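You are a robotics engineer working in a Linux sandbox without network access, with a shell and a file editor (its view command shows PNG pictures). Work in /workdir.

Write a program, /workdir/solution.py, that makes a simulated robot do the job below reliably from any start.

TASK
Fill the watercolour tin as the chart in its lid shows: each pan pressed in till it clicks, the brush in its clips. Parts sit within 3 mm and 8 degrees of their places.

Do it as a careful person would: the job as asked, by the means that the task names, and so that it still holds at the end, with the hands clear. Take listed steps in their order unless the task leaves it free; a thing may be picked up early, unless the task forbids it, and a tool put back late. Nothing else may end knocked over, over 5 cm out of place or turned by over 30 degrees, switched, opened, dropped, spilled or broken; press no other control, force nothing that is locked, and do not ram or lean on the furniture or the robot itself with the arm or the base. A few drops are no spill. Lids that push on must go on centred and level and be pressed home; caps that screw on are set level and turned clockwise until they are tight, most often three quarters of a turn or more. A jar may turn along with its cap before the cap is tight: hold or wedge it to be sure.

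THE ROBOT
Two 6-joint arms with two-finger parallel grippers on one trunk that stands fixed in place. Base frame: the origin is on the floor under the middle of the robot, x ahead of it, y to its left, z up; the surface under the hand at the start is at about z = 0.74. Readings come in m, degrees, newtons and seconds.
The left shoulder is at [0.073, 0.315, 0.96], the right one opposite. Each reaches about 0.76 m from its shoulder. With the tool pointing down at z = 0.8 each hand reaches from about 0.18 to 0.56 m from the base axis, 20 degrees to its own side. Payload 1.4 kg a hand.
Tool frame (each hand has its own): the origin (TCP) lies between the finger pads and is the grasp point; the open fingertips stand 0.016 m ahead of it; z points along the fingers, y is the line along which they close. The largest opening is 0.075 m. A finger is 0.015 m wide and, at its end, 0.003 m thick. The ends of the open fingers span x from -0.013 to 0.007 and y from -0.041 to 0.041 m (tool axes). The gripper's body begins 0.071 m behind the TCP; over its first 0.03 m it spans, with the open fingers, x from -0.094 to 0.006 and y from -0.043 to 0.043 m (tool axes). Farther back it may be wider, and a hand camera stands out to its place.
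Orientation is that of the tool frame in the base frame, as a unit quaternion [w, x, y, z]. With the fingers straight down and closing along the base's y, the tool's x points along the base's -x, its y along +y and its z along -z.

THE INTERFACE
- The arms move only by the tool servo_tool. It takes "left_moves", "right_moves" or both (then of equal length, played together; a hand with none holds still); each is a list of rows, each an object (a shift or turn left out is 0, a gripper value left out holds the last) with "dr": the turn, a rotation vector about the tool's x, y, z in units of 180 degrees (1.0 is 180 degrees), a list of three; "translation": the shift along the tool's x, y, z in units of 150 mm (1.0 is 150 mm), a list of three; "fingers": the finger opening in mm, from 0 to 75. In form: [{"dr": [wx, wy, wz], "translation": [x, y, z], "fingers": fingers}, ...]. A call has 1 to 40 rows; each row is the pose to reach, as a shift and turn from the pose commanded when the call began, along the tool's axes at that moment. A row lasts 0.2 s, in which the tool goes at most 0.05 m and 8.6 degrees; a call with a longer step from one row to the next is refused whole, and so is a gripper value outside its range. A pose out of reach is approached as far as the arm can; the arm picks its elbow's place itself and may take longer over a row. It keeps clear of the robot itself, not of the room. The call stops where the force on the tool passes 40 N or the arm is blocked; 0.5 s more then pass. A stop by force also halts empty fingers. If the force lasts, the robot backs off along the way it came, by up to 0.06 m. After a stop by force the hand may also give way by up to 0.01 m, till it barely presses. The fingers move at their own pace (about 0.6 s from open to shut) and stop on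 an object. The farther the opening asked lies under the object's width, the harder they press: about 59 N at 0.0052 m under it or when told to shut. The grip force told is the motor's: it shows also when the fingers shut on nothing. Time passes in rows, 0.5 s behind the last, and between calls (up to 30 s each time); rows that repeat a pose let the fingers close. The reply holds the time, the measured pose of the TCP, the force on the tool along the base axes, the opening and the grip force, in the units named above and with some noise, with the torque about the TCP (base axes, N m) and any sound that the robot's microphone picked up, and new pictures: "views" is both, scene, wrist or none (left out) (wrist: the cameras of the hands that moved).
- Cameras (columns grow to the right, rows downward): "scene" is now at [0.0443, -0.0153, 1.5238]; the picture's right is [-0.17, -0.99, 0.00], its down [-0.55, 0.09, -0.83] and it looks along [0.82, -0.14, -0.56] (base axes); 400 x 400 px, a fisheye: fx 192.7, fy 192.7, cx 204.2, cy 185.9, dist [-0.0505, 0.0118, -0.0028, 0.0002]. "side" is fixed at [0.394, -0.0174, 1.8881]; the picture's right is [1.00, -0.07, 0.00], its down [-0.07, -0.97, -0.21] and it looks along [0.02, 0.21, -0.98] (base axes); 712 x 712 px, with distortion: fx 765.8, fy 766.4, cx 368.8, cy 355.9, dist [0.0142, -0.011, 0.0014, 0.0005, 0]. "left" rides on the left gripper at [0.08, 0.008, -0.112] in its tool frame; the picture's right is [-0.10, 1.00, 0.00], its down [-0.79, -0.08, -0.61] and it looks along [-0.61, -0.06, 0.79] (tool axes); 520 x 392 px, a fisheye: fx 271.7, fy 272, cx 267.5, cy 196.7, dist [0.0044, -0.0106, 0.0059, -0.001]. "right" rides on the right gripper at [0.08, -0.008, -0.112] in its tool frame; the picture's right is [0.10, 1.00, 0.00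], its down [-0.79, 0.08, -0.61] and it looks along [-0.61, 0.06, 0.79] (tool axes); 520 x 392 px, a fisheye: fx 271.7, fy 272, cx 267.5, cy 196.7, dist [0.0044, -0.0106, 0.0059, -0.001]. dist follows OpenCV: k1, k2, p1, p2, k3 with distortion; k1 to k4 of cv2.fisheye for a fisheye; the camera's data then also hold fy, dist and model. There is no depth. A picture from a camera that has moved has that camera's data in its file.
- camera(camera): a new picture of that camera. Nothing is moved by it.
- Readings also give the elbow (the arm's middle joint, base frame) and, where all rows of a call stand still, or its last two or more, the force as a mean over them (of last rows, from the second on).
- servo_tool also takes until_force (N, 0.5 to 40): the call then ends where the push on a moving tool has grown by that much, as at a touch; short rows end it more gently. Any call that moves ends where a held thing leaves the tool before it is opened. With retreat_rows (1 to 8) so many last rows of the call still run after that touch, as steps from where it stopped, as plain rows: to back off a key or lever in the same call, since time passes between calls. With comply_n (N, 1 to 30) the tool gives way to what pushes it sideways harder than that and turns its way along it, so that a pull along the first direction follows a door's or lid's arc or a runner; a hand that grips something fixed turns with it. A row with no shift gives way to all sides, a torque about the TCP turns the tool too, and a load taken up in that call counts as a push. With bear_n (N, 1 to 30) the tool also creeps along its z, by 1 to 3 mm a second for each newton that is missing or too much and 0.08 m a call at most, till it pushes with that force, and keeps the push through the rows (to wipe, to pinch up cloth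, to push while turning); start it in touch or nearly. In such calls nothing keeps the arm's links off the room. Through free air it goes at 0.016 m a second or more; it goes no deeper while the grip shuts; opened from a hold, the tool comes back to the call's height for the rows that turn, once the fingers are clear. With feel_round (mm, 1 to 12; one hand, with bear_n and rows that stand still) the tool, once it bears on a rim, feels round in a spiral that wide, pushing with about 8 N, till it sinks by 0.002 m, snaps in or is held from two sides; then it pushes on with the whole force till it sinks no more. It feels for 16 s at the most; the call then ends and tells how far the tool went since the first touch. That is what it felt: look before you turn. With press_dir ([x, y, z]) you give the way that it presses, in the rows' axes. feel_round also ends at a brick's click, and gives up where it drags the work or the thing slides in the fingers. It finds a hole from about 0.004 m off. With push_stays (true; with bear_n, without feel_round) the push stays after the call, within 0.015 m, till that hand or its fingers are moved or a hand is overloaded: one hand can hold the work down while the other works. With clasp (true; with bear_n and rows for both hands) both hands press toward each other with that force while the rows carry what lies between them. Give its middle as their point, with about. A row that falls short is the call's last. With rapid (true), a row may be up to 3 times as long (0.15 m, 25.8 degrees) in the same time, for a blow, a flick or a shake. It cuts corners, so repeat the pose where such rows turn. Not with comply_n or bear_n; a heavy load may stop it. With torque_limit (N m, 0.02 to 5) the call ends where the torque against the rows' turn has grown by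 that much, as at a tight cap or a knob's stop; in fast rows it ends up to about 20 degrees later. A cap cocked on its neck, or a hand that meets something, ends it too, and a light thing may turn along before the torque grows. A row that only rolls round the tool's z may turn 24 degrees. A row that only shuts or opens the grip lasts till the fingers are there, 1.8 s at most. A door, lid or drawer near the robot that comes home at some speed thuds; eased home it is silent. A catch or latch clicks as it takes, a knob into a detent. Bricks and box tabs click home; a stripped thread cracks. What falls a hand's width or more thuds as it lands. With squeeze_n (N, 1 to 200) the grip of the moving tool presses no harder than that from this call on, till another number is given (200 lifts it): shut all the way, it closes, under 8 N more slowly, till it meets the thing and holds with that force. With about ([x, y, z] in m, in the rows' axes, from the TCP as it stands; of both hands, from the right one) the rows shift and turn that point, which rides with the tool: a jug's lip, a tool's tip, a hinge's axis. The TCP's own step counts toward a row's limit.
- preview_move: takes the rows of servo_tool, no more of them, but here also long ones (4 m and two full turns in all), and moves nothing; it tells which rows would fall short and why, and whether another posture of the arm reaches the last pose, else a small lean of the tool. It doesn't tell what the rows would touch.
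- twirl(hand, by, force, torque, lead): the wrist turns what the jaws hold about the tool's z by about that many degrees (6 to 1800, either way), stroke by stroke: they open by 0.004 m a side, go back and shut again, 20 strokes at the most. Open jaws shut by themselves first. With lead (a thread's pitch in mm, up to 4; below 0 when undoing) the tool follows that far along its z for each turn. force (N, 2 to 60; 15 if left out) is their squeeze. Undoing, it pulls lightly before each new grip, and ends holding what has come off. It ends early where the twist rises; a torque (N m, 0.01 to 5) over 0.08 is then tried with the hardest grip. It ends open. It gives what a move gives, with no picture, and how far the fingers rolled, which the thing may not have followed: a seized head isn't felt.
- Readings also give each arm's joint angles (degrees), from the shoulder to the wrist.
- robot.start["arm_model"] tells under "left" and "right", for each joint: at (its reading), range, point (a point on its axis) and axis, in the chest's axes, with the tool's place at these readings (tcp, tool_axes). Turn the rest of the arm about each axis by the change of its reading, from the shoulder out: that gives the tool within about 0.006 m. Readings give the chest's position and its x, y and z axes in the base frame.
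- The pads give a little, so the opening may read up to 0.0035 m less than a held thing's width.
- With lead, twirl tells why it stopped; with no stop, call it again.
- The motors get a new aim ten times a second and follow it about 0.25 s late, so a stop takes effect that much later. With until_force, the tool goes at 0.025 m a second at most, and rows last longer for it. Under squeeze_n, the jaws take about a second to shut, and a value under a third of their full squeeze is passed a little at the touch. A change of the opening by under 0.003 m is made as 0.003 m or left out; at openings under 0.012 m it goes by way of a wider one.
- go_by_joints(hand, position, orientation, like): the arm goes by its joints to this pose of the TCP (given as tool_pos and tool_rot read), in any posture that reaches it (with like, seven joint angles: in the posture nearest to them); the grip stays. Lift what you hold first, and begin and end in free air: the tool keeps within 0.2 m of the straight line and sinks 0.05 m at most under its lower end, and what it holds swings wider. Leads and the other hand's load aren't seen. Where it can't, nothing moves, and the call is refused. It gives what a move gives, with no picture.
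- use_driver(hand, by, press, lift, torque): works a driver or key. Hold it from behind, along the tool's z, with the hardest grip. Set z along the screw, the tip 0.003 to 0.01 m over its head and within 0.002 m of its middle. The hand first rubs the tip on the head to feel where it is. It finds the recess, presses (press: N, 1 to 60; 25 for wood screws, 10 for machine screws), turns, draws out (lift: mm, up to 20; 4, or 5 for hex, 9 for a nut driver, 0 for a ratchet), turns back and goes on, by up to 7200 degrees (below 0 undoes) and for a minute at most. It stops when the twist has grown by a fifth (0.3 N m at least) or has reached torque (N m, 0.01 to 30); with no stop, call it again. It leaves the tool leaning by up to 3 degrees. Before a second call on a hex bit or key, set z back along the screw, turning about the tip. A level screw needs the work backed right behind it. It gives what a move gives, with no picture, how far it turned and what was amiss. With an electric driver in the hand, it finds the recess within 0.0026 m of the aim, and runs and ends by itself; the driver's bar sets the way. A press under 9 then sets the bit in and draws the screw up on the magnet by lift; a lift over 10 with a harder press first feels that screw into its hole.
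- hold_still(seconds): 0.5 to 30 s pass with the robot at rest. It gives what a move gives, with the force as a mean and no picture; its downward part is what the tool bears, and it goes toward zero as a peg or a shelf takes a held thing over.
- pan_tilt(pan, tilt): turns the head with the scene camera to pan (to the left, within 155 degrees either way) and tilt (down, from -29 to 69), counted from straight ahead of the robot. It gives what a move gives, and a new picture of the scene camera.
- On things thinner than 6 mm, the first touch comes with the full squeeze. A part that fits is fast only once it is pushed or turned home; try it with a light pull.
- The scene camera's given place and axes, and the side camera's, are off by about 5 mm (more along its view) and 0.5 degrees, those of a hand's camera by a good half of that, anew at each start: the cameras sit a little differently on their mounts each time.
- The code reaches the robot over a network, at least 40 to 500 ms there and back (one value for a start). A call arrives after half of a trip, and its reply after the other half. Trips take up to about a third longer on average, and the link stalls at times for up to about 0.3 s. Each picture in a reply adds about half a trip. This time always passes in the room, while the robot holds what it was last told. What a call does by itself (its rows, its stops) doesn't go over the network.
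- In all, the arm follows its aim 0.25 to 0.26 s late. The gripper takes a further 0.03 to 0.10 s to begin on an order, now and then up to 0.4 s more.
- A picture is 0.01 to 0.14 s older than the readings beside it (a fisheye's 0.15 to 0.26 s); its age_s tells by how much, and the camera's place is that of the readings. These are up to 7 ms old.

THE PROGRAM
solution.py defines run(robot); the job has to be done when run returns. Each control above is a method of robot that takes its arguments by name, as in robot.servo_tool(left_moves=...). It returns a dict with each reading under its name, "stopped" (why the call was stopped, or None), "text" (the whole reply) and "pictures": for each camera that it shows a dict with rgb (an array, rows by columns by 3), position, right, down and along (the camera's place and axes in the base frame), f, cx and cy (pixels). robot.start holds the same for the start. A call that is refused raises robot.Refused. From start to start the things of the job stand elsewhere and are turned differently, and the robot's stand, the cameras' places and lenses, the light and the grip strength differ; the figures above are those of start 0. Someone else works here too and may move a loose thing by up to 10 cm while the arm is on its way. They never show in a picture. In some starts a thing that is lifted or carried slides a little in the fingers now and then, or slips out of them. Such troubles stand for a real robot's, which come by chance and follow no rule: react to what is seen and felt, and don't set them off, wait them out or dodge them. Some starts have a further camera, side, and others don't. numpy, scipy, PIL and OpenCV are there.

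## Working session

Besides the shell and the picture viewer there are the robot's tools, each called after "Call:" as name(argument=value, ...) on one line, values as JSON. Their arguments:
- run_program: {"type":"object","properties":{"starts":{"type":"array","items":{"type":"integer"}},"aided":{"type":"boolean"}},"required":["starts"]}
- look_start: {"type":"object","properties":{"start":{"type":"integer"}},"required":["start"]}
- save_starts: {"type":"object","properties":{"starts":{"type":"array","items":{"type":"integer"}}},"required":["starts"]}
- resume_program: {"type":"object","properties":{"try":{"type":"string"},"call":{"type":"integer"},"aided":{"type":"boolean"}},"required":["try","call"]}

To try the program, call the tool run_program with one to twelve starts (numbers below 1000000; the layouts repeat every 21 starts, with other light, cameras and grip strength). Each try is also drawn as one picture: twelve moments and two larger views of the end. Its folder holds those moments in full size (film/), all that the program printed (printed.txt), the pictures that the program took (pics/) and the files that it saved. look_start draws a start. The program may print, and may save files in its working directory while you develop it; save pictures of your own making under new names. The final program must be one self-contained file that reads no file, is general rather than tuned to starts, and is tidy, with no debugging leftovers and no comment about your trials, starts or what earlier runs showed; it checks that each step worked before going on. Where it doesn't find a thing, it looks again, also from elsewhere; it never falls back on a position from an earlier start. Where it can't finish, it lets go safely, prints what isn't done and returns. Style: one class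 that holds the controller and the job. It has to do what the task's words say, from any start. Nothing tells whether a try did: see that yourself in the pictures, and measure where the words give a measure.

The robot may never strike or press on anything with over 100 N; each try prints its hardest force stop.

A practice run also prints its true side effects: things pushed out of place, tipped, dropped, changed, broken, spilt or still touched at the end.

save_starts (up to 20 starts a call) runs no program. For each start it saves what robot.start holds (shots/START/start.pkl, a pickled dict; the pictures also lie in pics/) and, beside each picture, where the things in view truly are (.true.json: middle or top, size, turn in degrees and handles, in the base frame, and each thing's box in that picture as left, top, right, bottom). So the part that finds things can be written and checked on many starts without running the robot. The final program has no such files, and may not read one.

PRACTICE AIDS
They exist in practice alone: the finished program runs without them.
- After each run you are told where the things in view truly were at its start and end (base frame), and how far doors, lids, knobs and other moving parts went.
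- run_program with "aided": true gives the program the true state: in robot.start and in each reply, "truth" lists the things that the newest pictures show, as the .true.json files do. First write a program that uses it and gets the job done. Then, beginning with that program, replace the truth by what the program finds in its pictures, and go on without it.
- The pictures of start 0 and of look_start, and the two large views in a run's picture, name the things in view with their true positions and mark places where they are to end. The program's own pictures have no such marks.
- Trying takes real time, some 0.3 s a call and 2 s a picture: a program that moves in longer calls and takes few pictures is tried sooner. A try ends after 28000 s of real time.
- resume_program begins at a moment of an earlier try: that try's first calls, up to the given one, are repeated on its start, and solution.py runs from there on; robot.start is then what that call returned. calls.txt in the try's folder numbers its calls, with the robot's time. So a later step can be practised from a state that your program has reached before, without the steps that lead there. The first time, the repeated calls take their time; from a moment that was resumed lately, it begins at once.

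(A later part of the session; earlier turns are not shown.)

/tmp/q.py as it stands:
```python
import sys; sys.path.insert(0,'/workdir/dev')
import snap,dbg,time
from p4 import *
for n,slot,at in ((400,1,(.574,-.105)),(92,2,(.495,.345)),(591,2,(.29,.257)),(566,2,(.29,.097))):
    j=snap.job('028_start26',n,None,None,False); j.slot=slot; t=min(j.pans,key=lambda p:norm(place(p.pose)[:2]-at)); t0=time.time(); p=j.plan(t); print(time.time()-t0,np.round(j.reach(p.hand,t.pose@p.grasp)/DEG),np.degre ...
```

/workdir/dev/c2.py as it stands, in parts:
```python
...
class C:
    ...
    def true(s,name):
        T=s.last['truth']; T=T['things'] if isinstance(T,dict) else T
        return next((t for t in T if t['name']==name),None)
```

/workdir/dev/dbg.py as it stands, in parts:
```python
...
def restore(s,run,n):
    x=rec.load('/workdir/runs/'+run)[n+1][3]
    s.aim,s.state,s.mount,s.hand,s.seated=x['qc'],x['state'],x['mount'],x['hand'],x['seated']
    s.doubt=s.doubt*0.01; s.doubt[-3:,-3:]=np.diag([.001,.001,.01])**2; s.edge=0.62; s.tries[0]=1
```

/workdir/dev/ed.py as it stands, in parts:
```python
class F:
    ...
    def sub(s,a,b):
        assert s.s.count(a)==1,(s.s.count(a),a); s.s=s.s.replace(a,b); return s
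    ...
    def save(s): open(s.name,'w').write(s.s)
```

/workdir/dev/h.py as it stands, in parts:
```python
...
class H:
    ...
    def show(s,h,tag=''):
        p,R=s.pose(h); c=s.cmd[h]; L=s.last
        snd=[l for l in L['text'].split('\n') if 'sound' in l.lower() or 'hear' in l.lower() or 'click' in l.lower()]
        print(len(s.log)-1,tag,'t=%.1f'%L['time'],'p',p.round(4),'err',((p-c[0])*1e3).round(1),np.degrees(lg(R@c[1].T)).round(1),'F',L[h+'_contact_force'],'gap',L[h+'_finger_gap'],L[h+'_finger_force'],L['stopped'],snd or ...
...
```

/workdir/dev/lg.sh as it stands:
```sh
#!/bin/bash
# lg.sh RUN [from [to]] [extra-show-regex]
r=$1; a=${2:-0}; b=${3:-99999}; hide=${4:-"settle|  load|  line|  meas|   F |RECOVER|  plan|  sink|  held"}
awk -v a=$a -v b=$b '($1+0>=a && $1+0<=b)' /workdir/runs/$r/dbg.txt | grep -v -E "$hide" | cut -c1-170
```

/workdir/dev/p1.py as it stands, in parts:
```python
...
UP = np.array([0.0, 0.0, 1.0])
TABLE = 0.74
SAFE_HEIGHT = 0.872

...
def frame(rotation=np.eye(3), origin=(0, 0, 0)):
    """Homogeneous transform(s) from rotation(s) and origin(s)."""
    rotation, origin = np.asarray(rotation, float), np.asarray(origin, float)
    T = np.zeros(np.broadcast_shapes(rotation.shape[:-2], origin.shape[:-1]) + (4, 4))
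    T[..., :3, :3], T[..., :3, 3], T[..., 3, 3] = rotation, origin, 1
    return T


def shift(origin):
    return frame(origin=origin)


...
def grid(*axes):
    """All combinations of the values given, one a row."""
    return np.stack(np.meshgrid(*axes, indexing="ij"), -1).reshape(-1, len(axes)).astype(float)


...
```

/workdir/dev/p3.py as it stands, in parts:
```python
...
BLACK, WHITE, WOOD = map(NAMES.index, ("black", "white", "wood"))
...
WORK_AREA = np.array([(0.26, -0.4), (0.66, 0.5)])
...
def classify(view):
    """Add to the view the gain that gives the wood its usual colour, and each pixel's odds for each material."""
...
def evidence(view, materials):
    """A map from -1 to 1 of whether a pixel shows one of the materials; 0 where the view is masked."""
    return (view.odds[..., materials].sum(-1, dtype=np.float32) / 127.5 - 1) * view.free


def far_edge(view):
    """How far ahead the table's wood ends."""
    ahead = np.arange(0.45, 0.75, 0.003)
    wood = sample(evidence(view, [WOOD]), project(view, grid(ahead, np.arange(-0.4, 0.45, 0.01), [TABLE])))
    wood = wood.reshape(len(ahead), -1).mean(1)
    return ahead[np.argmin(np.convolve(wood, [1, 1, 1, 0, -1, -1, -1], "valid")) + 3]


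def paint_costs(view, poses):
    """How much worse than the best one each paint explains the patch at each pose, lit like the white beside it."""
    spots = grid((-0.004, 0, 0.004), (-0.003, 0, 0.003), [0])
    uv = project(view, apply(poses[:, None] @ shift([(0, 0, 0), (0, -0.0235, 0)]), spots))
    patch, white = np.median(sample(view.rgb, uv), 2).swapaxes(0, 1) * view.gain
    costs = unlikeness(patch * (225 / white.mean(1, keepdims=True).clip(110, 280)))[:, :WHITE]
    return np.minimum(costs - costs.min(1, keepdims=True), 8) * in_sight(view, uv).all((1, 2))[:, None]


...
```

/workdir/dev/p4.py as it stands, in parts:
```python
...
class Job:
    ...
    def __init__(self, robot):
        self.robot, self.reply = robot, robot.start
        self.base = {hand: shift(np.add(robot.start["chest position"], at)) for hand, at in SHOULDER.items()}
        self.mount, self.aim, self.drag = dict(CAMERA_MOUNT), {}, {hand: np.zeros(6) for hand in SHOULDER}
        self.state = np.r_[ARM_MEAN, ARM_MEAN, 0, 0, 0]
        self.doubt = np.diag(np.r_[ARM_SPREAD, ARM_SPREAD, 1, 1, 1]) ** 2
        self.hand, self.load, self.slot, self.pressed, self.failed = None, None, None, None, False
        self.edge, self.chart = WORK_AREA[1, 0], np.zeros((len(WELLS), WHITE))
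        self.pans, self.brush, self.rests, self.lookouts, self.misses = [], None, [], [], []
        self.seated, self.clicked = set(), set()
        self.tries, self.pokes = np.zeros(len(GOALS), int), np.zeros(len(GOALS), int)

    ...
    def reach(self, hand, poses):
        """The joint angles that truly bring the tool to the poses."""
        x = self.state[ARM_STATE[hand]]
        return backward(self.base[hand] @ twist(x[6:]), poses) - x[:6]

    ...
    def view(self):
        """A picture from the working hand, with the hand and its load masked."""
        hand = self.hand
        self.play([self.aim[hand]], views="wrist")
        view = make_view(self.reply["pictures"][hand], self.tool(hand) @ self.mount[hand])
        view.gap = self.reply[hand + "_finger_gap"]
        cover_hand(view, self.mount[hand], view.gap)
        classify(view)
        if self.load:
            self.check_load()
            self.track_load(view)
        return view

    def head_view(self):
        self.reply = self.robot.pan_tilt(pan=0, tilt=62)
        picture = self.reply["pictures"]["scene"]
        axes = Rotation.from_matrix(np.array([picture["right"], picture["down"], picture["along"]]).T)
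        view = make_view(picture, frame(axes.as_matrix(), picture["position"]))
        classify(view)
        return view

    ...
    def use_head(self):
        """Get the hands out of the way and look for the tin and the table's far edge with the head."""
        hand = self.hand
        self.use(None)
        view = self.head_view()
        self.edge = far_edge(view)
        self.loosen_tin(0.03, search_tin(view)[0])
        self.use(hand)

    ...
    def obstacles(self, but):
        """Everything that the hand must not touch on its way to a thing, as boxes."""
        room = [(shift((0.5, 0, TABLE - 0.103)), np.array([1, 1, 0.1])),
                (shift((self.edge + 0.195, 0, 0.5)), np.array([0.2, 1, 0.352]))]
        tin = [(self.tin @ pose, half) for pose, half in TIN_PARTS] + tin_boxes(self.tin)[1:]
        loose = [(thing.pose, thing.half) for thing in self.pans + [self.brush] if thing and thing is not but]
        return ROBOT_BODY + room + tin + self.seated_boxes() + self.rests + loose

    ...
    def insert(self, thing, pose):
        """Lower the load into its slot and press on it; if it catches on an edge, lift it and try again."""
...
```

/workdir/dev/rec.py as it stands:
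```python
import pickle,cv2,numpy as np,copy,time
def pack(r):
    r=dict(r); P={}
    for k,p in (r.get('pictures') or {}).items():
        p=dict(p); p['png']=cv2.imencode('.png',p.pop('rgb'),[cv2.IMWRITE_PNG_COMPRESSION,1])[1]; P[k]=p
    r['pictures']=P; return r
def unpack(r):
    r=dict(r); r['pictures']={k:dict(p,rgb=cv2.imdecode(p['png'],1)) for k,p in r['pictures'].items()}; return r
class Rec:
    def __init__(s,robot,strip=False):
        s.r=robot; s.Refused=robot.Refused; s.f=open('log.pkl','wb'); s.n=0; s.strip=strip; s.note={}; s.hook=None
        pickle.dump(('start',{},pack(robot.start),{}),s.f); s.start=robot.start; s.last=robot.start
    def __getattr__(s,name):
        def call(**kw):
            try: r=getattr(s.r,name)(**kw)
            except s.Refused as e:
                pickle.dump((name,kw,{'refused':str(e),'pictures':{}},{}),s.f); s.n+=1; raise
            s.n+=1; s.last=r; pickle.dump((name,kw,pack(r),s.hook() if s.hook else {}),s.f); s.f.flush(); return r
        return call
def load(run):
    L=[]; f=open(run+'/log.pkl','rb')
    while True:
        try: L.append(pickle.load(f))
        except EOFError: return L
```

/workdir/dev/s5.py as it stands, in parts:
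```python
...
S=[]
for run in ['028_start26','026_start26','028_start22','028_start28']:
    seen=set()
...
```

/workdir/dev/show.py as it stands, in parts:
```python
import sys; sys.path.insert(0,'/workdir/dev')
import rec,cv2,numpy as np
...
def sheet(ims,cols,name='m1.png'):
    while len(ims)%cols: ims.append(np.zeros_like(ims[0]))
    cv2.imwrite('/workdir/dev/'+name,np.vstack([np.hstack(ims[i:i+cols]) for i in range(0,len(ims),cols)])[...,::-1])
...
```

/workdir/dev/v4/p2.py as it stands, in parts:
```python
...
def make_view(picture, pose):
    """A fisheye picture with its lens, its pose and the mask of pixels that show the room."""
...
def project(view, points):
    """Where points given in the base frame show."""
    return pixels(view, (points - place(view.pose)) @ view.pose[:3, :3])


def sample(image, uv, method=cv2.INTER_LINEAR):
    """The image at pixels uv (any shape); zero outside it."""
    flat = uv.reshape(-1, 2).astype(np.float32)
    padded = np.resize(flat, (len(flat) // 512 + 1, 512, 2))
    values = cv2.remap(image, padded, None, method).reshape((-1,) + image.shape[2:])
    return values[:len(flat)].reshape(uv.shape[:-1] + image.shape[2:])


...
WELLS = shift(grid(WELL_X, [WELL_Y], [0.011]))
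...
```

View /workdir/shots/5/pics/000_side.png

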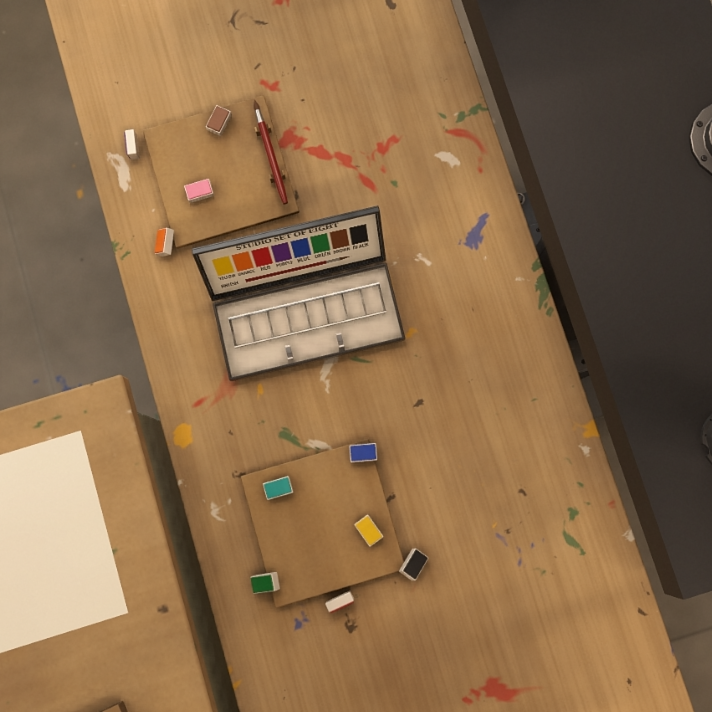

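```bash
cd /workdir/dev; export OPENBLAS_NUM_THREADS=1; cat > /tmp/q3.py <<'E'
import sys; sys.path.insert(0,'/workdir/dev')
import rec,glob,show
from p4 import *
ims=[]
for run in ['028_start26','028_start21','028_start22','028_start28']+[r.split('/')[-1] for r in sorted(glob.glob('/workdir/runs/02[0-7]_start*'))]:
    if any(run.split('_')[1]==r for r in [i[0] for i in ims]): continue
    try: L=rec.load('/workdir/runs/'+run)
    except Exception: continue
    for e in L:
        if e[0]=='pan_tilt':
            picture=rec.unpack(e[2])['pictures']['scene']
            axes = Rotation.from_matrix(np.array([picture["right"], picture["down"], picture["along"]]).T)
            view = make_view(picture, frame(axes.as_matrix(), picture["position"])); classify(view); ed=far_edge(view)
            xs=np.arange(.85,.45,-.002); ys=np.arange(.5,-.5,-.002)
            im=sample(view.rgb,project(view,grid(xs,ys,[TABLE]))).reshape(len(xs),len(ys),3).astype(np.uint8).copy()
            k=int((.85-ed)/.002); im[k,::6]=(0,0,255); im[:,250:251][::6]=(255,0,0)
            cv2.putText(im,run+' %.3f'%ed,(3,194),0,.5,(255,0,255),1); ims.append((run.split('_')[1],im)); break
    if len(ims)>=10: break
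show.sheet([i[1] for i in ims],2)
E
python /tmp/q3.py; python - <<'E'
import json
for s in (0,5,7):
    d=json.load(open('/workdir/shots/%d/pics/000_side.true.json'%s)); print([t['name'] for t in d] if isinstance(d,list) else d.keys())
E
```

```text
dict_keys(['time_s', 'things'])
dict_keys(['time_s', 'things'])
dict_keys(['time_s', 'things'])
```

View /workdir/dev/m1.png

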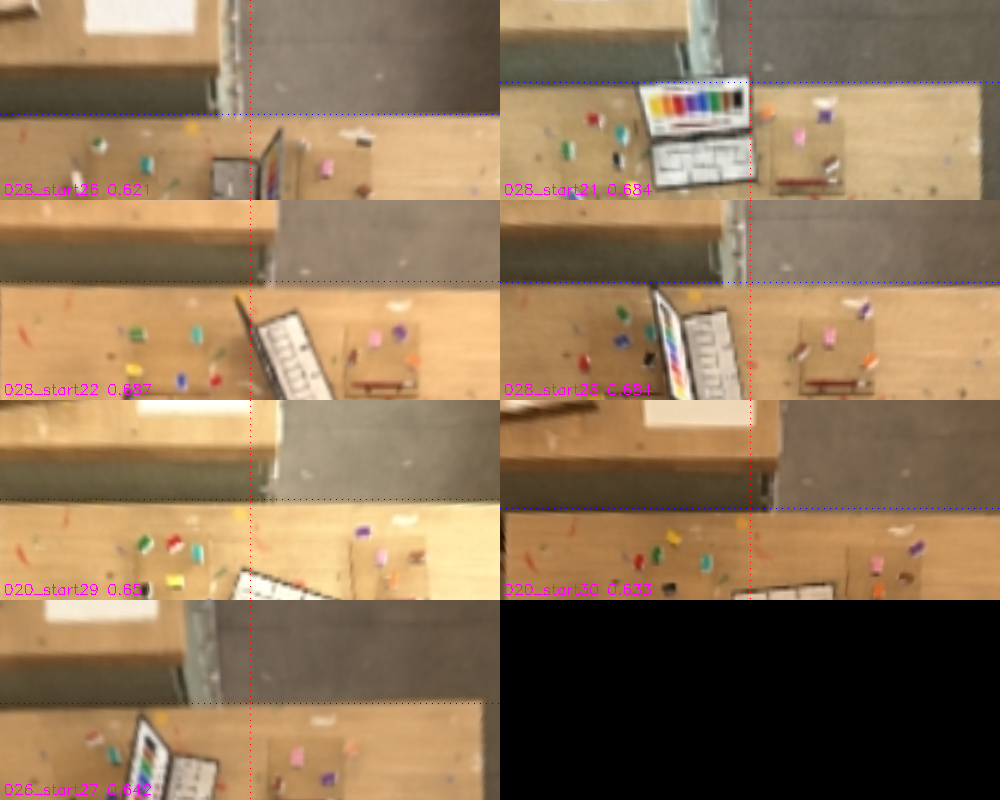

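```bash
cd /workdir/dev; export OPENBLAS_NUM_THREADS=1; cat ed.py; python - <<'E'
from ed import F
F('p3.py').sub('''def paint_costs(view, poses):''','''def cabinet_end(view, edge):
    """How far to the right the cabinet behind the table may reach."""
    across = np.arange(-0.4, 0.45, 0.01)
    wood = sample(evidence(view, [WOOD]), project(view, grid(edge + np.arange(0.015, 0.046, 0.005), across, [CABINET_TOP])))
    return across[np.argmax(wood.reshape(-1, len(across)).mean(0) > 0)] - 0.04


def paint_costs(view, poses):''').save()
F('p1.py').sub('''TABLE = 0.74
''','''TABLE, CABINET_TOP = 0.74, 0.852
''').save()
F('p4.py').sub('''        self.edge, self.chart = WORK_AREA[1, 0], np.zeros((len(WELLS), WHITE))''','''        self.edge, self.cabinet, self.chart = WORK_AREA[1, 0], -1.0, np.zeros((len(WELLS), WHITE))''').sub('''        self.edge = far_edge(view)
''','''        self.edge = far_edge(view)
        self.cabinet = cabinet_end(view, self.edge)
''').sub('''(shift((self.edge + 0.195, 0, 0.5)), np.array([0.2, 1, 0.352]))]''','''(shift((self.edge + 0.195, self.cabinet + 1, 0)), np.array([0.2, 1, CABINET_TOP]))]''').save()
E
cat > /tmp/q3.py <<'E'
import sys; sys.path.insert(0,'/workdir/dev')
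import rec,glob,show
from p4 import *
seen=set()
for run in ['028_start26','028_start21','028_start22','028_start28']+[r.split('/')[-1] for r in sorted(glob.glob('/workdir/runs/02[0-7]_start*'))]:
    if run.split('_')[1] in seen: continue
    try: L=rec.load('/workdir/runs/'+run)
    except Exception: continue
    for e in L:
        if e[0]=='pan_tilt':
            picture=rec.unpack(e[2])['pictures']['scene']
            axes = Rotation.from_matrix(np.array([picture["right"], picture["down"], picture["along"]]).T)
            view = make_view(picture, frame(axes.as_matrix(), picture["position"])); classify(view); ed=far_edge(view)
            print(run,ed,cabinet_end(view,ed)); seen.add(run.split('_')[1]); break
E
python /tmp/q3.py
sed -i 's/j.slot=slot; t=min/j.slot=slot; j.cabinet=0.0; t=min/' /tmp/q.py; python /tmp/q.py
```

```text
class F:
    def __init__(s,name): s.name='/workdir/dev/'+name; s.s=open(s.name).read()
    def sub(s,a,b):
        assert s.s.count(a)==1,(s.s.count(a),a); s.s=s.s.replace(a,b); return s
    def between(s,a,b,new):
        assert s.s.count(a)==1,(s.s.count(a),a)
        i=s.s.index(a); k=s.s.index(b,i+1); s.s=s.s[:i]+new+s.s[k:]; return s
    def save(s): open(s.name,'w').write(s.s)
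028_start26 0.6210000000000002 0.020000000000000386
028_start21 0.6840000000000002 0.07000000000000042
028_start22 0.6870000000000003 -0.0699999999999997
028_start28 0.6840000000000002 0.010000000000000377
020_start29 0.6510000000000002 -0.0699999999999997
020_start30 0.6330000000000002 -0.07999999999999971
026_start27 0.6420000000000001 0.08000000000000043
399   plan right stop 17.3 pitch 21 w 34 up 0.82 [ 55.  47.  -1. -65.  13.   6.]
1.7712736129760742 [ 18.  75. -55. -33.  -3. -39.] 12.625730062532373
 92   plan left stop 9.3 pitch 20 w 30 up 0.82 [-26.  21.  44. -77. -19. -61.]
1.3201260566711426 [ 24.  62. -16. -37. -34.  70.] -35.40385284483138
591   plan left stop 9.9 pitch 27 w 30 up 0.82 [-22.  21.  47. -80. -26. -64.]
1.469505786895752 [ 11.  42.  24. -49. -21.  48.] -27.999998536889745
566   plan left stop 9.5 pitch -34 w 30 up 0.82 [-50.  38.  37. -64.  30. -65.]
1.417567253112793 [-39.  21.  45. -82. -17. -48.] 20.99999895964196
```

Call:
run_program(starts=[23,24,25,26,31,32,34,36], aided=true)

```text
start 23: the program ran to its end; ended at 2431 s after 895 calls; force stops 0; side effects: none; picture: runs/030_start23/film.png
truly, at the start (base frame, m): watercolour tin middle [0.456, 0.006, 0.746], turned 164.0 degrees; travel brush middle [0.426, -0.17, 0.762], turned -90.0 degrees; gamboge pan middle [0.51, 0.221, 0.754], turned 79.0 degrees; cadmium pan middle [0.483, -0.102, 0.754], turned 81.0 degrees; crimson pan middle [0.387, 0.171, 0.75], turned 96.0 degrees; mauve pan middle [0.455, -0.249, 0.753], turned -9.0 degrees; cobalt pan middle [0.559, 0.314, 0.752], turned 24.0 degrees; viridian pan middle [0.42, 0.313, 0.754], turned 167.0 degrees; umber pan middle [0.518, -0.189, 0.754], turned -90.0 degrees; lampblack pan middle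 [0.468, 0.297, 0.754], turned -90.0 degrees; brush board middle [0.488, -0.17, 0.751], turned -90.0 degrees; rose pan middle [0.518, -0.151, 0.754], turned -90.0 degrees; pan board middle [0.481, 0.241, 0.744], turned -95.0 degrees; watercolour tin lid middle [0.437, -0.062, 0.795], turned to 112.0 degrees (shut 0.0, open 112.0)
truly, at the end (base frame, m): watercolour tin middle [0.454, 0.005, 0.746], turned 165.0 degrees; travel brush middle [0.426, -0.17, 0.762], turned -90.0 degrees; gamboge pan middle [0.526, -0.023, 0.751], turned 165.0 degrees; cadmium pan middle [0.505, -0.017, 0.751], turned 165.0 degrees; crimson pan middle [0.483, -0.011, 0.751], turned 165.0 degrees; mauve pan middle [0.462, -0.005, 0.751], turned 165.0 degrees; cobalt pan middle [0.441, 0.0, 0.751], turned 165.0 degrees; viridian pan middle [0.42, 0.006, 0.751], turned 165.0 degrees; umber pan middle [0.398, 0.012, 0.751], turned -15.0 degrees; lampblack pan middle [0.374, 0.019, 0.753], turned -16.0 degrees; pan board middle [0.481, 0.241, 0.744], turned -95.0 degrees; turquoise pan middle [0.513, 0.188, 0.754], turned -95.0 degrees; brush board middle [0.488, -0.17, 0.751], turned -90.0 degrees
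truly, parts that move: watercolour tin lid turns from 0 (shut) to 112 (open) degrees: 112 at the start, 108.8 to 112 on the way, 112 at the end; paper table etching paper drawer slides from 0 (shut) to 381 (open) mm: 0 at the start, 0 to 0 on the way, 0 at the end
seated [0, 1, 2, 3, 4, 5, 6] tries [ 1  4  4  2  2  1  1 13  0]

start 24: the program ran to its end; ended at 288 s after 114 calls; force stops 0; side effects: none; picture: runs/030_start24/film.png
truly, at the start (base frame, m): watercolour tin middle [0.513, 0.095, 0.746], turned 101.0 degrees; travel brush middle [0.426, -0.12, 0.762], turned -90.0 degrees; gamboge pan middle [0.468, 0.303, 0.754], turned 145.0 degrees; cadmium pan middle [0.533, -0.047, 0.754], turned 87.0 degrees; crimson pan middle [0.516, 0.333, 0.754], turned 127.0 degrees; mauve pan middle [0.474, -0.151, 0.754], turned 79.0 degrees; cobalt pan middle [0.419, 0.235, 0.754], turned -14.0 degrees; viridian pan middle [0.494, 0.386, 0.751], turned 162.0 degrees; umber pan middle [0.574, -0.123, 0.749], turned -177.0 degrees; lampblack pan middle [0.564, 0.361, 0.752], turned -39.0 degrees; brush board middle [0.488, -0.12, 0.751], turned -90.0 degrees; rose pan middle [0.518, -0.101, 0.754], turned -90.0 degrees; pan board middle [0.486, 0.301, 0.744], turned -86.0 degrees
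truly, at the end (base frame, m): watercolour tin middle [0.513, 0.095, 0.746], turned 101.0 degrees; travel brush middle [0.426, -0.12, 0.762], turned -90.0 degrees; gamboge pan middle [0.468, 0.303, 0.754], turned 145.0 degrees; cadmium pan middle [0.533, -0.047, 0.754], turned 87.0 degrees; crimson pan middle [0.516, 0.333, 0.754], turned 127.0 degrees; mauve pan middle [0.474, -0.151, 0.754], turned 79.0 degrees; cobalt pan middle [0.419, 0.235, 0.754], turned -14.0 degrees; viridian pan middle [0.494, 0.386, 0.751], turned 162.0 degrees; umber pan middle [0.574, -0.123, 0.749], turned -177.0 degrees; lampblack pan middle [0.564, 0.361, 0.752], turned -39.0 degrees; pan board middle [0.486, 0.301, 0.744], turned -86.0 degrees; turquoise pan middle [0.526, 0.254, 0.754], turned -86.0 degrees
truly, parts that move: watercolour tin lid turns from 0 (shut) to 112 (open) degrees: 112 at the start, 112 to 112 on the way, 112 at the end
seated [] tries [0 0 0 0 0 0 0 0 0]

start 25: the program ran to its end; ended at 1818 s after 698 calls; force stops 0; side effects: none; picture: runs/030_start25/film.png
truly, at the start (base frame, m): watercolour tin middle [0.521, -0.017, 0.746], turned 82.0 degrees; travel brush middle [0.426, -0.22, 0.762], turned -90.0 degrees; gamboge pan middle [0.477, 0.189, 0.754], turned 119.0 degrees; cadmium pan middle [0.471, -0.207, 0.754], turned -22.0 degrees; crimson pan middle [0.525, 0.2, 0.754], turned -90.0 degrees; mauve pan middle [0.57, -0.231, 0.751], turned -146.0 degrees; cobalt pan middle [0.459, 0.122, 0.753], turned 178.0 degrees; viridian pan middle [0.561, 0.267, 0.754], turned 126.0 degrees; umber pan middle [0.497, -0.26, 0.754], turned -23.0 degrees; lampblack pan middle [0.427, 0.236, 0.754], turned -76.0 degrees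; pan board middle [0.488, 0.2, 0.744], turned -90.0 degrees; turquoise pan middle [0.525, 0.15, 0.754], turned -90.0 degrees; watercolour tin lid middle [0.451, -0.008, 0.795], turned to 112.0 degrees (shut 0.0, open 112.0); brush board middle [0.488, -0.22, 0.751], turned -90.0 degrees; rose pan middle [0.518, -0.201, 0.754], turned -90.0 degrees; etching paper middle [0.77, 0.14, 0.85], its own corners [[0.695, 0.045, 0.85], [0.845, 0.045, 0.85], [0.845, 0.235, 0.85], [0.695, 0.235, 0.85]], 100% lying open
truly, at the end (base frame, m): watercolour tin middle [0.519, -0.017, 0.746], turned 83.0 degrees; travel brush middle [0.549, -0.021, 0.752], turned 82.0 degrees; gamboge pan middle [0.502, -0.092, 0.751], turned 83.0 degrees; cadmium pan middle [0.504, -0.07, 0.751], turned 82.0 degrees; crimson pan middle [0.507, -0.048, 0.751], turned 83.0 degrees; mauve pan middle [0.51, -0.026, 0.751], turned -97.0 degrees; cobalt pan middle [0.513, -0.005, 0.751], turned -97.0 degrees; viridian pan middle [0.516, 0.017, 0.751], turned 83.0 degrees; umber pan middle [0.518, 0.039, 0.751], turned 82.0 degrees; lampblack pan middle [0.521, 0.061, 0.751], turned 83.0 degrees; brush board middle [0.488, -0.22, 0.751], turned -90.0 degrees; pan board middle [0.488, 0.2, 0.744], turned -90.0 degrees; rose pan middle [0.518, -0.201, 0.754], turned -90.0 degrees
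truly, parts that move: watercolour tin lid turns from 0 (shut) to 112 (open) degrees: 112 at the start, 111.9 to 112 on the way, 112 at the end
seated [0, 1, 2, 3, 4, 5, 6, 7, 8] tries [5 5 2 2 2 1 1 1 2]

start 26: the program ran to its end; ended at 1512 s after 569 calls; force stops 0; side effects: none; picture: runs/030_start26/film.png
truly, at the start (base frame, m): watercolour tin middle [0.44, 0.035, 0.746], turned 176.0 degrees; travel brush middle [0.426, -0.17, 0.762], turned -90.0 degrees; gamboge pan middle [0.443, 0.281, 0.754], turned 19.0 degrees; cadmium pan middle [0.574, -0.105, 0.75], turned 157.0 degrees; crimson pan middle [0.495, 0.345, 0.749], turned -54.0 degrees; mauve pan middle [0.579, -0.23, 0.749], turned -5.0 degrees; cobalt pan middle [0.424, 0.197, 0.754], turned 78.0 degrees; viridian pan middle [0.569, 0.301, 0.753], turned 85.0 degrees; umber pan middle [0.473, -0.227, 0.754], turned -42.0 degrees; lampblack pan middle [0.406, 0.33, 0.751], turned 127.0 degrees; pan board middle [0.489, 0.257, 0.744], turned -91.0 degrees; turquoise pan middle [0.526, 0.206, 0.754], turned -91.0 degrees; watercolour tin lid middle [0.435, -0.036, 0.795], turned to 112.0 degrees (shut 0.0, open 112.0); brush board middle [0.488, -0.17, 0.751], turned -90.0 degrees; rose pan middle [0.518, -0.151, 0.754], turned -90.0 degrees
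truly, at the end (base frame, m): watercolour tin middle [0.436, 0.033, 0.746], turned 176.0 degrees; travel brush middle [0.437, 0.063, 0.752], turned 176.0 degrees; gamboge pan middle [0.512, 0.02, 0.751], turned -3.0 degrees; cadmium pan middle [0.49, 0.022, 0.751], turned -4.0 degrees; crimson pan middle [0.469, 0.023, 0.751], turned 176.0 degrees; mauve pan middle [0.447, 0.025, 0.751], turned -5.0 degrees; cobalt pan middle [0.425, 0.026, 0.751], turned 176.0 degrees; viridian pan middle [0.403, 0.028, 0.751], turned -4.0 degrees; umber pan middle [0.381, 0.029, 0.751], turned -4.0 degrees; lampblack pan middle [0.359, 0.031, 0.751], turned -4.0 degrees; pan board middle [0.489, 0.257, 0.744], turned -91.0 degrees; turquoise pan middle [0.526, 0.206, 0.754], turned -91.0 degrees; brush board middle [0.488, -0.17, 0.751], turned -90.0 degrees
truly, parts that move: watercolour tin lid turns from 0 (shut) to 112 (open) degrees: 112 at the start, 112 to 112 on the way, 112 at the end; paper table etching paper drawer slides from 0 (shut) to 381 (open) mm: 0 at the start, 0 to 0 on the way, 0 at the end
seated [0, 1, 2, 3, 4, 5, 6, 7, 8] tries [1 5 2 2 2 3 1 2 1]

start 31: the program ran to its end; ended at 1215 s after 454 calls; force stops 0; side effects: none; picture: runs/030_start31/film.png
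truly, at the start (base frame, m): watercolour tin middle [0.383, -0.083, 0.746], turned 22.0 degrees; travel brush middle [0.376, -0.32, 0.762], turned -90.0 degrees; gamboge pan middle [0.383, 0.096, 0.754], turned 73.0 degrees; cadmium pan middle [0.419, -0.249, 0.754], turned -87.0 degrees; crimson pan middle [0.504, 0.102, 0.754], turned -45.0 degrees; mauve pan middle [0.505, -0.376, 0.754], turned 97.0 degrees; cobalt pan middle [0.401, 0.05, 0.754], turned -90.0 degrees; viridian pan middle [0.448, 0.185, 0.75], turned 110.0 degrees; umber pan middle [0.5, -0.248, 0.754], turned 53.0 degrees; lampblack pan middle [0.436, 0.13, 0.754], turned 8.0 degrees; watercolour tin lid middle [0.356, -0.018, 0.795], turned to 112.0 degrees (shut 0.0, open 112.0); rose pan middle [0.468, -0.301, 0.754], turned -90.0 degrees; brush board middle [0.438, -0.32, 0.751], turned -90.0 degrees; pan board middle [0.438, 0.1, 0.744], turned -90.0 degrees; turquoise pan middle [0.475, 0.05, 0.754], turned -90.0 degrees; etching paper middle [0.72, 0.04, 0.85], its own corners [[0.645, -0.055, 0.85], [0.795, -0.055, 0.85], [0.795, 0.135, 0.85], [0.645, 0.135, 0.85]], 100% lying open
truly, at the end (base frame, m): watercolour tin middle [0.38, -0.08, 0.746], turned 23.0 degrees; travel brush middle [0.392, -0.107, 0.752], turned 23.0 degrees; gamboge pan middle [0.305, -0.102, 0.751], turned 23.0 degrees; cadmium pan middle [0.326, -0.093, 0.751], turned -157.0 degrees; crimson pan middle [0.346, -0.085, 0.751], turned 23.0 degrees; mauve pan middle [0.366, -0.077, 0.751], turned -157.0 degrees; cobalt pan middle [0.387, -0.068, 0.751], turned 23.0 degrees; viridian pan middle [0.407, -0.06, 0.751], turned -158.0 degrees; umber pan middle [0.427, -0.051, 0.751], turned 22.0 degrees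; lampblack pan middle [0.448, -0.043, 0.751], turned 23.0 degrees; brush board middle [0.439, -0.32, 0.751], turned -90.0 degrees; rose pan middle [0.469, -0.301, 0.754], turned -90.0 degrees
truly, parts that move: watercolour tin lid turns from 0 (shut) to 112 (open) degrees: 112 at the start, 112 to 112 on the way, 112 at the end
seated [0, 1, 2, 3, 4, 5, 6, 7, 8] tries [1 1 1 1 2 2 1 1 1]

start 32: the program ran to its end; ended at 1169 s after 439 calls; force stops 0; side effects: none; picture: runs/030_start32/film.png
truly, at the start (base frame, m): watercolour tin middle [0.477, 0.053, 0.746], turned -13.0 degrees; travel brush middle [0.426, -0.17, 0.762], turned -90.0 degrees; gamboge pan middle [0.553, 0.334, 0.751], turned 8.0 degrees; cadmium pan middle [0.474, -0.253, 0.751], turned -55.0 degrees; crimson pan middle [0.549, 0.263, 0.754], turned -81.0 degrees; mauve pan middle [0.508, -0.106, 0.754], turned -104.0 degrees; cobalt pan middle [0.475, 0.218, 0.754], turned 69.0 degrees; viridian pan middle [0.509, 0.334, 0.751], turned -66.0 degrees; umber pan middle [0.566, -0.231, 0.753], turned -70.0 degrees; lampblack pan middle [0.462, 0.313, 0.754], turned -70.0 degrees; watercolour tin lid middle [0.493, 0.121, 0.795], turned to 112.0 degrees (shut 0.0, open 112.0); pan board middle [0.488, 0.25, 0.744], turned -90.0 degrees; turquoise pan middle [0.525, 0.2, 0.754], turned -90.0 degrees; brush board middle [0.488, -0.17, 0.751], turned -90.0 degrees; rose pan middle [0.518, -0.151, 0.754], turned -90.0 degrees
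truly, at the end (base frame, m): watercolour tin middle [0.474, 0.055, 0.746], turned -13.0 degrees; travel brush middle [0.467, 0.025, 0.752], turned -13.0 degrees; gamboge pan middle [0.401, 0.081, 0.751], turned 167.0 degrees; cadmium pan middle [0.422, 0.075, 0.751], turned -13.0 degrees; crimson pan middle [0.444, 0.07, 0.751], turned 167.0 degrees; mauve pan middle [0.465, 0.065, 0.751], turned 167.0 degrees; cobalt pan middle [0.486, 0.06, 0.751], turned -13.0 degrees; viridian pan middle [0.508, 0.055, 0.751], turned 167.0 degrees; umber pan middle [0.529, 0.05, 0.751], turned -14.0 degrees; lampblack pan middle [0.551, 0.045, 0.751], turned -13.0 degrees; pan board middle [0.488, 0.25, 0.744], turned -90.0 degrees; turquoise pan middle [0.525, 0.2, 0.754], turned -90.0 degrees
truly, parts that move: watercolour tin lid turns from 0 (shut) to 112 (open) degrees: 112 at the start, 112 to 112 on the way, 112 at the end; paper table etching paper drawer slides from 0 (shut) to 381 (open) mm: 0 at the start, 0 to 0 on the way, 0 at the end
seated [0, 1, 2, 3, 4, 5, 6, 7, 8] tries [2 2 1 1 1 2 2 1 1]

start 34: the program ran to its end; ended at 1376 s after 515 calls; force stops 0; side effects: none; picture: runs/030_start34/film.png
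truly, at the start (base frame, m): watercolour tin middle [0.498, -0.006, 0.746], turned 43.0 degrees; travel brush middle [0.426, -0.22, 0.762], turned -90.0 degrees; gamboge pan middle [0.394, 0.139, 0.749], turned 160.0 degrees; cadmium pan middle [0.465, -0.288, 0.754], turned 172.0 degrees; crimson pan middle [0.45, 0.25, 0.754], turned 149.0 degrees; mauve pan middle [0.473, -0.149, 0.754], turned 54.0 degrees; cobalt pan middle [0.464, 0.201, 0.754], turned 57.0 degrees; viridian pan middle [0.577, 0.241, 0.749], turned 10.0 degrees; umber pan middle [0.508, -0.313, 0.749], turned -83.0 degrees; lampblack pan middle [0.402, 0.26, 0.751], turned -70.0 degrees; watercolour tin lid middle [0.45, 0.046, 0.795], turned to 112.0 degrees (shut 0.0, open 112.0); brush board middle [0.488, -0.22, 0.751], turned -90.0 degrees; rose pan middle [0.518, -0.201, 0.754], turned -90.0 degrees; turquoise pan middle [0.525, 0.15, 0.754], turned -90.0 degrees; pan board middle [0.488, 0.2, 0.744], turned -90.0 degrees
truly, at the end (base frame, m): watercolour tin middle [0.496, -0.003, 0.746], turned 44.0 degrees; travel brush middle [0.517, -0.025, 0.752], turned 44.0 degrees; gamboge pan middle [0.435, -0.051, 0.751], turned -136.0 degrees; cadmium pan middle [0.451, -0.035, 0.751], turned -137.0 degrees; crimson pan middle [0.466, -0.02, 0.751], turned 44.0 degrees; mauve pan middle [0.482, -0.005, 0.751], turned 43.0 degrees; cobalt pan middle [0.498, 0.01, 0.751], turned -136.0 degrees; viridian pan middle [0.514, 0.025, 0.751], turned -136.0 degrees; umber pan middle [0.53, 0.041, 0.751], turned 44.0 degrees; lampblack pan middle [0.546, 0.056, 0.751], turned -137.0 degrees; brush board middle [0.488, -0.22, 0.751], turned -90.0 degrees; pan board middle [0.488, 0.2, 0.744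], turned -90.0 degrees; rose pan middle [0.518, -0.201, 0.754], turned -90.0 degrees
truly, parts that move: watercolour tin lid turns from 0 (shut) to 112 (open) degrees: 112 at the start, 112 to 112 on the way, 112 at the end; paper table etching paper drawer slides from 0 (shut) to 381 (open) mm: 0 at the start, 0 to 0 on the way, 0 at the end
seated [0, 1, 2, 3, 4, 5, 6, 7, 8] tries [3 1 1 1 2 5 4 2 1]

start 36: the program ran to its end; ended at 1629 s after 602 calls; force stops 0; side effects: none; picture: runs/030_start36/film.png
truly, at the start (base frame, m): watercolour tin middle [0.51, 0.04, 0.746], turned -178.0 degrees; travel brush middle [0.426, -0.115, 0.762], turned -87.0 degrees; gamboge pan middle [0.562, 0.347, 0.754], turned -149.0 degrees; cadmium pan middle [0.579, -0.109, 0.749], turned 10.0 degrees; crimson pan middle [0.488, 0.303, 0.754], turned -105.0 degrees; mauve pan middle [0.467, -0.104, 0.754], turned -129.0 degrees; cobalt pan middle [0.405, 0.232, 0.746], turned -75.0 degrees; viridian pan middle [0.507, 0.356, 0.754], turned 79.0 degrees; umber pan middle [0.55, -0.157, 0.754], turned -37.0 degrees; lampblack pan middle [0.463, 0.35, 0.754], turned -90.0 degrees; pan board middle [0.5, 0.3, 0.744], turned -90.0 degrees; turquoise pan middle [0.537, 0.25, 0.754], turned -90.0 degrees; watercolour tin lid middle [0.512, -0.03, 0.795], turned to 112.0 degrees (shut 0.0, open 112.0); brush board middle [0.488, -0.111, 0.751], turned -87.0 degrees
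truly, at the end (base frame, m): watercolour tin middle [0.505, 0.039, 0.746], turned -178.0 degrees; travel brush middle [0.505, 0.07, 0.752], turned -178.0 degrees; gamboge pan middle [0.583, 0.033, 0.751], turned -178.0 degrees; cadmium pan middle [0.561, 0.033, 0.751], turned 2.0 degrees; crimson pan middle [0.539, 0.032, 0.751], turned -178.0 degrees; mauve pan middle [0.517, 0.032, 0.751], turned 2.0 degrees; cobalt pan middle [0.495, 0.031, 0.751], turned 1.0 degrees; viridian pan middle [0.473, 0.031, 0.751], turned 1.0 degrees; umber pan middle [0.451, 0.03, 0.751], turned 1.0 degrees; lampblack pan middle [0.429, 0.029, 0.751], turned -179.0 degrees; pan board middle [0.5, 0.3, 0.744], turned -90.0 degrees; turquoise pan middle [0.537, 0.25, 0.754], turned -90.0 degrees
truly, parts that move: watercolour tin lid turns from 0 (shut) to 112 (open) degrees: 112 at the start, 110 to 112 on the way, 110.4 at the end; paper table etching paper drawer slides from 0 (shut) to 381 (open) mm: 0 at the start, 0 to 0 on the way, 0 at the end
seated [0, 1, 2, 3, 4, 5, 6, 7, 8] tries [1 4 1 2 1 1 1 1 7]
```

```bash
cd /workdir; dev/lg.sh 030_start24 | head -50; dev/lg.sh 030_start23 | grep -v "heard\|FEEL\|stock" | cut -c1-110 | head -150
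```

```text
 16   no tin True
 21   no tin True
 23   no tin True
 28   no tin True
 30   no tin True
 35   no tin True
 35 A step failed: the tin is not to be found
 54   no tin True
 59   no tin True
 61   no tin True
 66   no tin True
 68   no tin True
 73   no tin True
 73 A step failed: the tin is not to be found
 92   no tin True
 97   no tin True
 99   no tin True
104   no tin True
106   no tin True
111   no tin True
111 A step failed: the tin is not to be found
114 Not in place: yellow pan, orange pan, red pan, purple pan, blue pan, green pan, brown pan, black pan, brush
114 t=288 cpu 23
 16   tin moved [-5.4 -3.9  0. ]
 48 edge 0.642 tin [456.4   6.4 164.6] chart [0 1 2 3 4 5 6 7] 19.840323794955612 cpu 23
 48 left [-0.3  1.1 -0.2  2.6  0.7 -3.5  0.5 -1.1 -0.   9.3 -2.9 -0.2]
 48 right [ 0.4  0.6  0.3  0.8 -1.7 -0.4 -0.2 -0.7  0.   4.8  1.7  0.6]
 48 ora4:22(486,-97) bro3:16(519,-191) pin2:14(521,-149) pur3:18(456,-250) yel4:32(511,221) blu3:22(561,315) t
 48 HANDLE gamboge pan t=121 err [ 1.5 -0.4  0. ] tilt 0/0
 89 A step failed: the place has gone out of reach
109   DONE gamboge pan true [-0.2 -0.5  0. ] yaw 1 tilt 0
109 HANDLE crimson pan t=307 err [ 0.7 -1.   1.7] tilt 26/19
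123   tin moved [-3.9 -1.6  0. ]
132   review err [-0.6 -0.9 -0.3] tilt 0/0 False
132   left crimson pan true [196.9 -61.4  -5. ] yaw -44 tilt 0
132 HANDLE crimson pan t=366 err [-0.6 -0.9 -0.3] tilt 0/0
138 A step failed: the thing is not where it was
140 HANDLE cadmium pan t=389 err [ 2.7  4.5 -7.8] tilt 0/0
142 A step failed: there is no way to take the thing to its place
144 HANDLE cadmium pan t=401 err [ 3.2  0.4 -7.9] tilt 0/0
146 A step failed: there is no way to take the thing to its place
148 HANDLE cadmium pan t=412 err [ 0.7  1.8 -7.7] tilt 0/0
160   no tin False
168   no tin False
168   review err [-1.3 -0.8 -0.6] tilt 0/0 False
168   left cadmium pan true [ 89.8 265.7  -5. ] yaw -42 tilt 0
168 HANDLE cadmium pan t=468 err [-1.3 -0.8 -0.6] tilt 0/0
180   no tin False
182   no tin True
187   no tin True
189   no tin True
194   tin moved [-6.8 -5.5  0. ]
196   no tin False
199   no tin False
201   no tin False
208   DONE cadmium pan true [-0.4 -0.4  0. ] yaw 0 tilt 0
208 HANDLE mauve pan t=576 err [-2.   2.4  0.3] tilt 30/30
222   no tin False
233   no tin False
233   review err [-1.3  1.5 -0.2] tilt 0/0 False
233   left mauve pan true [ 25.9 313.1  -5. ] yaw 15 tilt 0
233 HANDLE mauve pan t=656 err [-1.3  1.5 -0.2] tilt 0/0
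245   no tin False
249   no tin False
251   no tin False
255   no tin False
265   DONE mauve pan true [ 0.3 -0.1  0. ] yaw 0 tilt 0
265 HANDLE umber pan t=736 err [-0.2  0.1 -0.1] tilt 0/0
280   no tin False
303   DONE umber pan true [-0.2 -0.1  0. ] yaw 0 tilt 0
303 HANDLE cobalt pan t=832 err [1.5 1.4 0.5] tilt 26/24
330   review err [ 0.   1.4 -0.6] tilt 0/0 False
330   left cobalt pan true [ 150.7 -166.    -5. ] yaw 16 tilt 0
330 HANDLE cobalt pan t=911 err [ 0.   1.4 -0.6] tilt 0/0
345   no tin False
364   DONE cobalt pan true [ 0.1 -0.1  0. ] yaw 1 tilt 0
364 HANDLE crimson pan t=1003 err [-0.   2.6 -0.1] tilt 0/0
377   no tin False
381   no tin False
385 A step failed: the place has gone out of reach
389   no tin False
391 A step failed: the place has gone out of reach
395   no tin False
402   no tin False
402   review err [ 0.4  0.4 -1.3] tilt 0/0 False
402   left crimson pan true [186.  -12.5  -5. ] yaw 46 tilt 0
402 HANDLE crimson pan t=1095 err [ 0.4  0.4 -1.3] tilt 0/0
434   DONE crimson pan true [-0.5 -0.4  0. ] yaw 0 tilt 0
434 HANDLE viridian pan t=1175 err [-1.   1.7 -0. ] tilt 0/0
471   DONE viridian pan true [-0.  -0.1  0. ] yaw 0 tilt 0
471 HANDLE lampblack pan t=1269 err [ 0.2  2.1 -0.2] tilt 0/0
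525   review err [1.5 0.7 0. ] tilt 0/14 True
525   left lampblack pan true [1.6 0.5 2. ] yaw 2 tilt 14
525 HANDLE lampblack pan t=1427 err [1.5 0.7 0. ] tilt 0/14
525   POKE true [1.6 0.5 2. ] yaw 2 tilt 14
543   review err [ 1.4 -0.3  0. ] tilt 0/10 True
543   left lampblack pan true [ 1.8 -0.5  2. ] yaw 2 tilt 10
543 HANDLE lampblack pan t=1466 err [ 1.4 -0.3  0. ] tilt 0/10
564   review err [ 0.6  2.1 -1.3] tilt 0/0 False
564   left lampblack pan true [  82.8 -166.6   -5. ] yaw -15 tilt 0
564 HANDLE lampblack pan t=1518 err [ 0.6  2.1 -1.3] tilt 0/0
614   review err [ 3.7 -0.3  0. ] tilt 0/16 True
614   left lampblack pan true [3.8 0.1 2. ] yaw 0 tilt 16
614 HANDLE lampblack pan t=1673 err [ 3.7 -0.3  0. ] tilt 0/16
614   POKE true [3.8 0.1 2. ] yaw 0 tilt 16
632   review err [ 3.5 -0.4  0. ] tilt 0/16 True
632   left lampblack pan true [3.8 0.1 2. ] yaw 0 tilt 16
632 HANDLE lampblack pan t=1713 err [ 3.5 -0.4  0. ] tilt 0/16
656   review err [ 0.   1.2 -1.1] tilt 0/0 False
656   left lampblack pan true [  84.5 -161.9   -5. ] yaw 46 tilt 0
656 HANDLE lampblack pan t=1774 err [ 0.   1.2 -1.1] tilt 0/0
709   review err [2.6 0.  0. ] tilt 0/14 True
709   left lampblack pan true [ 1.8 -0.5  2. ] yaw 1 tilt 14
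709 HANDLE lampblack pan t=1928 err [2.6 0.  0. ] tilt 0/14
709   POKE true [ 1.8 -0.5  2. ] yaw 1 tilt 14
727   review err [2.1 0.8 0. ] tilt 0/14 True
727   left lampblack pan true [ 1.8 -0.5  2. ] yaw 1 tilt 14
727 HANDLE lampblack pan t=1968 err [2.1 0.8 0. ] tilt 0/14
750   review err [ 0.2  0.9 -1.2] tilt 0/0 False
750   left lampblack pan true [  82.2 -164.7   -5. ] yaw 45 tilt 0
750 HANDLE lampblack pan t=2025 err [ 0.2  0.9 -1.2] tilt 0/0
801   review err [4.4 0.2 0. ] tilt 0/16 True
801   left lampblack pan true [3.8 0.1 2. ] yaw 0 tilt 16
801 HANDLE lampblack pan t=2175 err [4.4 0.2 0. ] tilt 0/16
801   POKE true [3.8 0.1 2. ] yaw 0 tilt 16
820   review err [4.3 0.1 0. ] tilt 0/16 True
820   left lampblack pan true [3.8 0.1 2. ] yaw 0 tilt 16
820 HANDLE lampblack pan t=2217 err [4.3 0.1 0. ] tilt 0/16
844   review err [-0.5  0.3 -1.1] tilt 0/0 False
844   left lampblack pan true [  82.1 -167.8   -5. ] yaw 51 tilt 0
844 HANDLE lampblack pan t=2276 err [-0.5  0.3 -1.1] tilt 0/0
894   review err [ 3.8 -0.4  0. ] tilt 0/15 True
894   left lampblack pan true [ 3.9 -1.3  2. ] yaw -1 tilt 15
894 TIME LIMIT
895 Not in place: black pan, brush
895 t=2431 cpu 163
```

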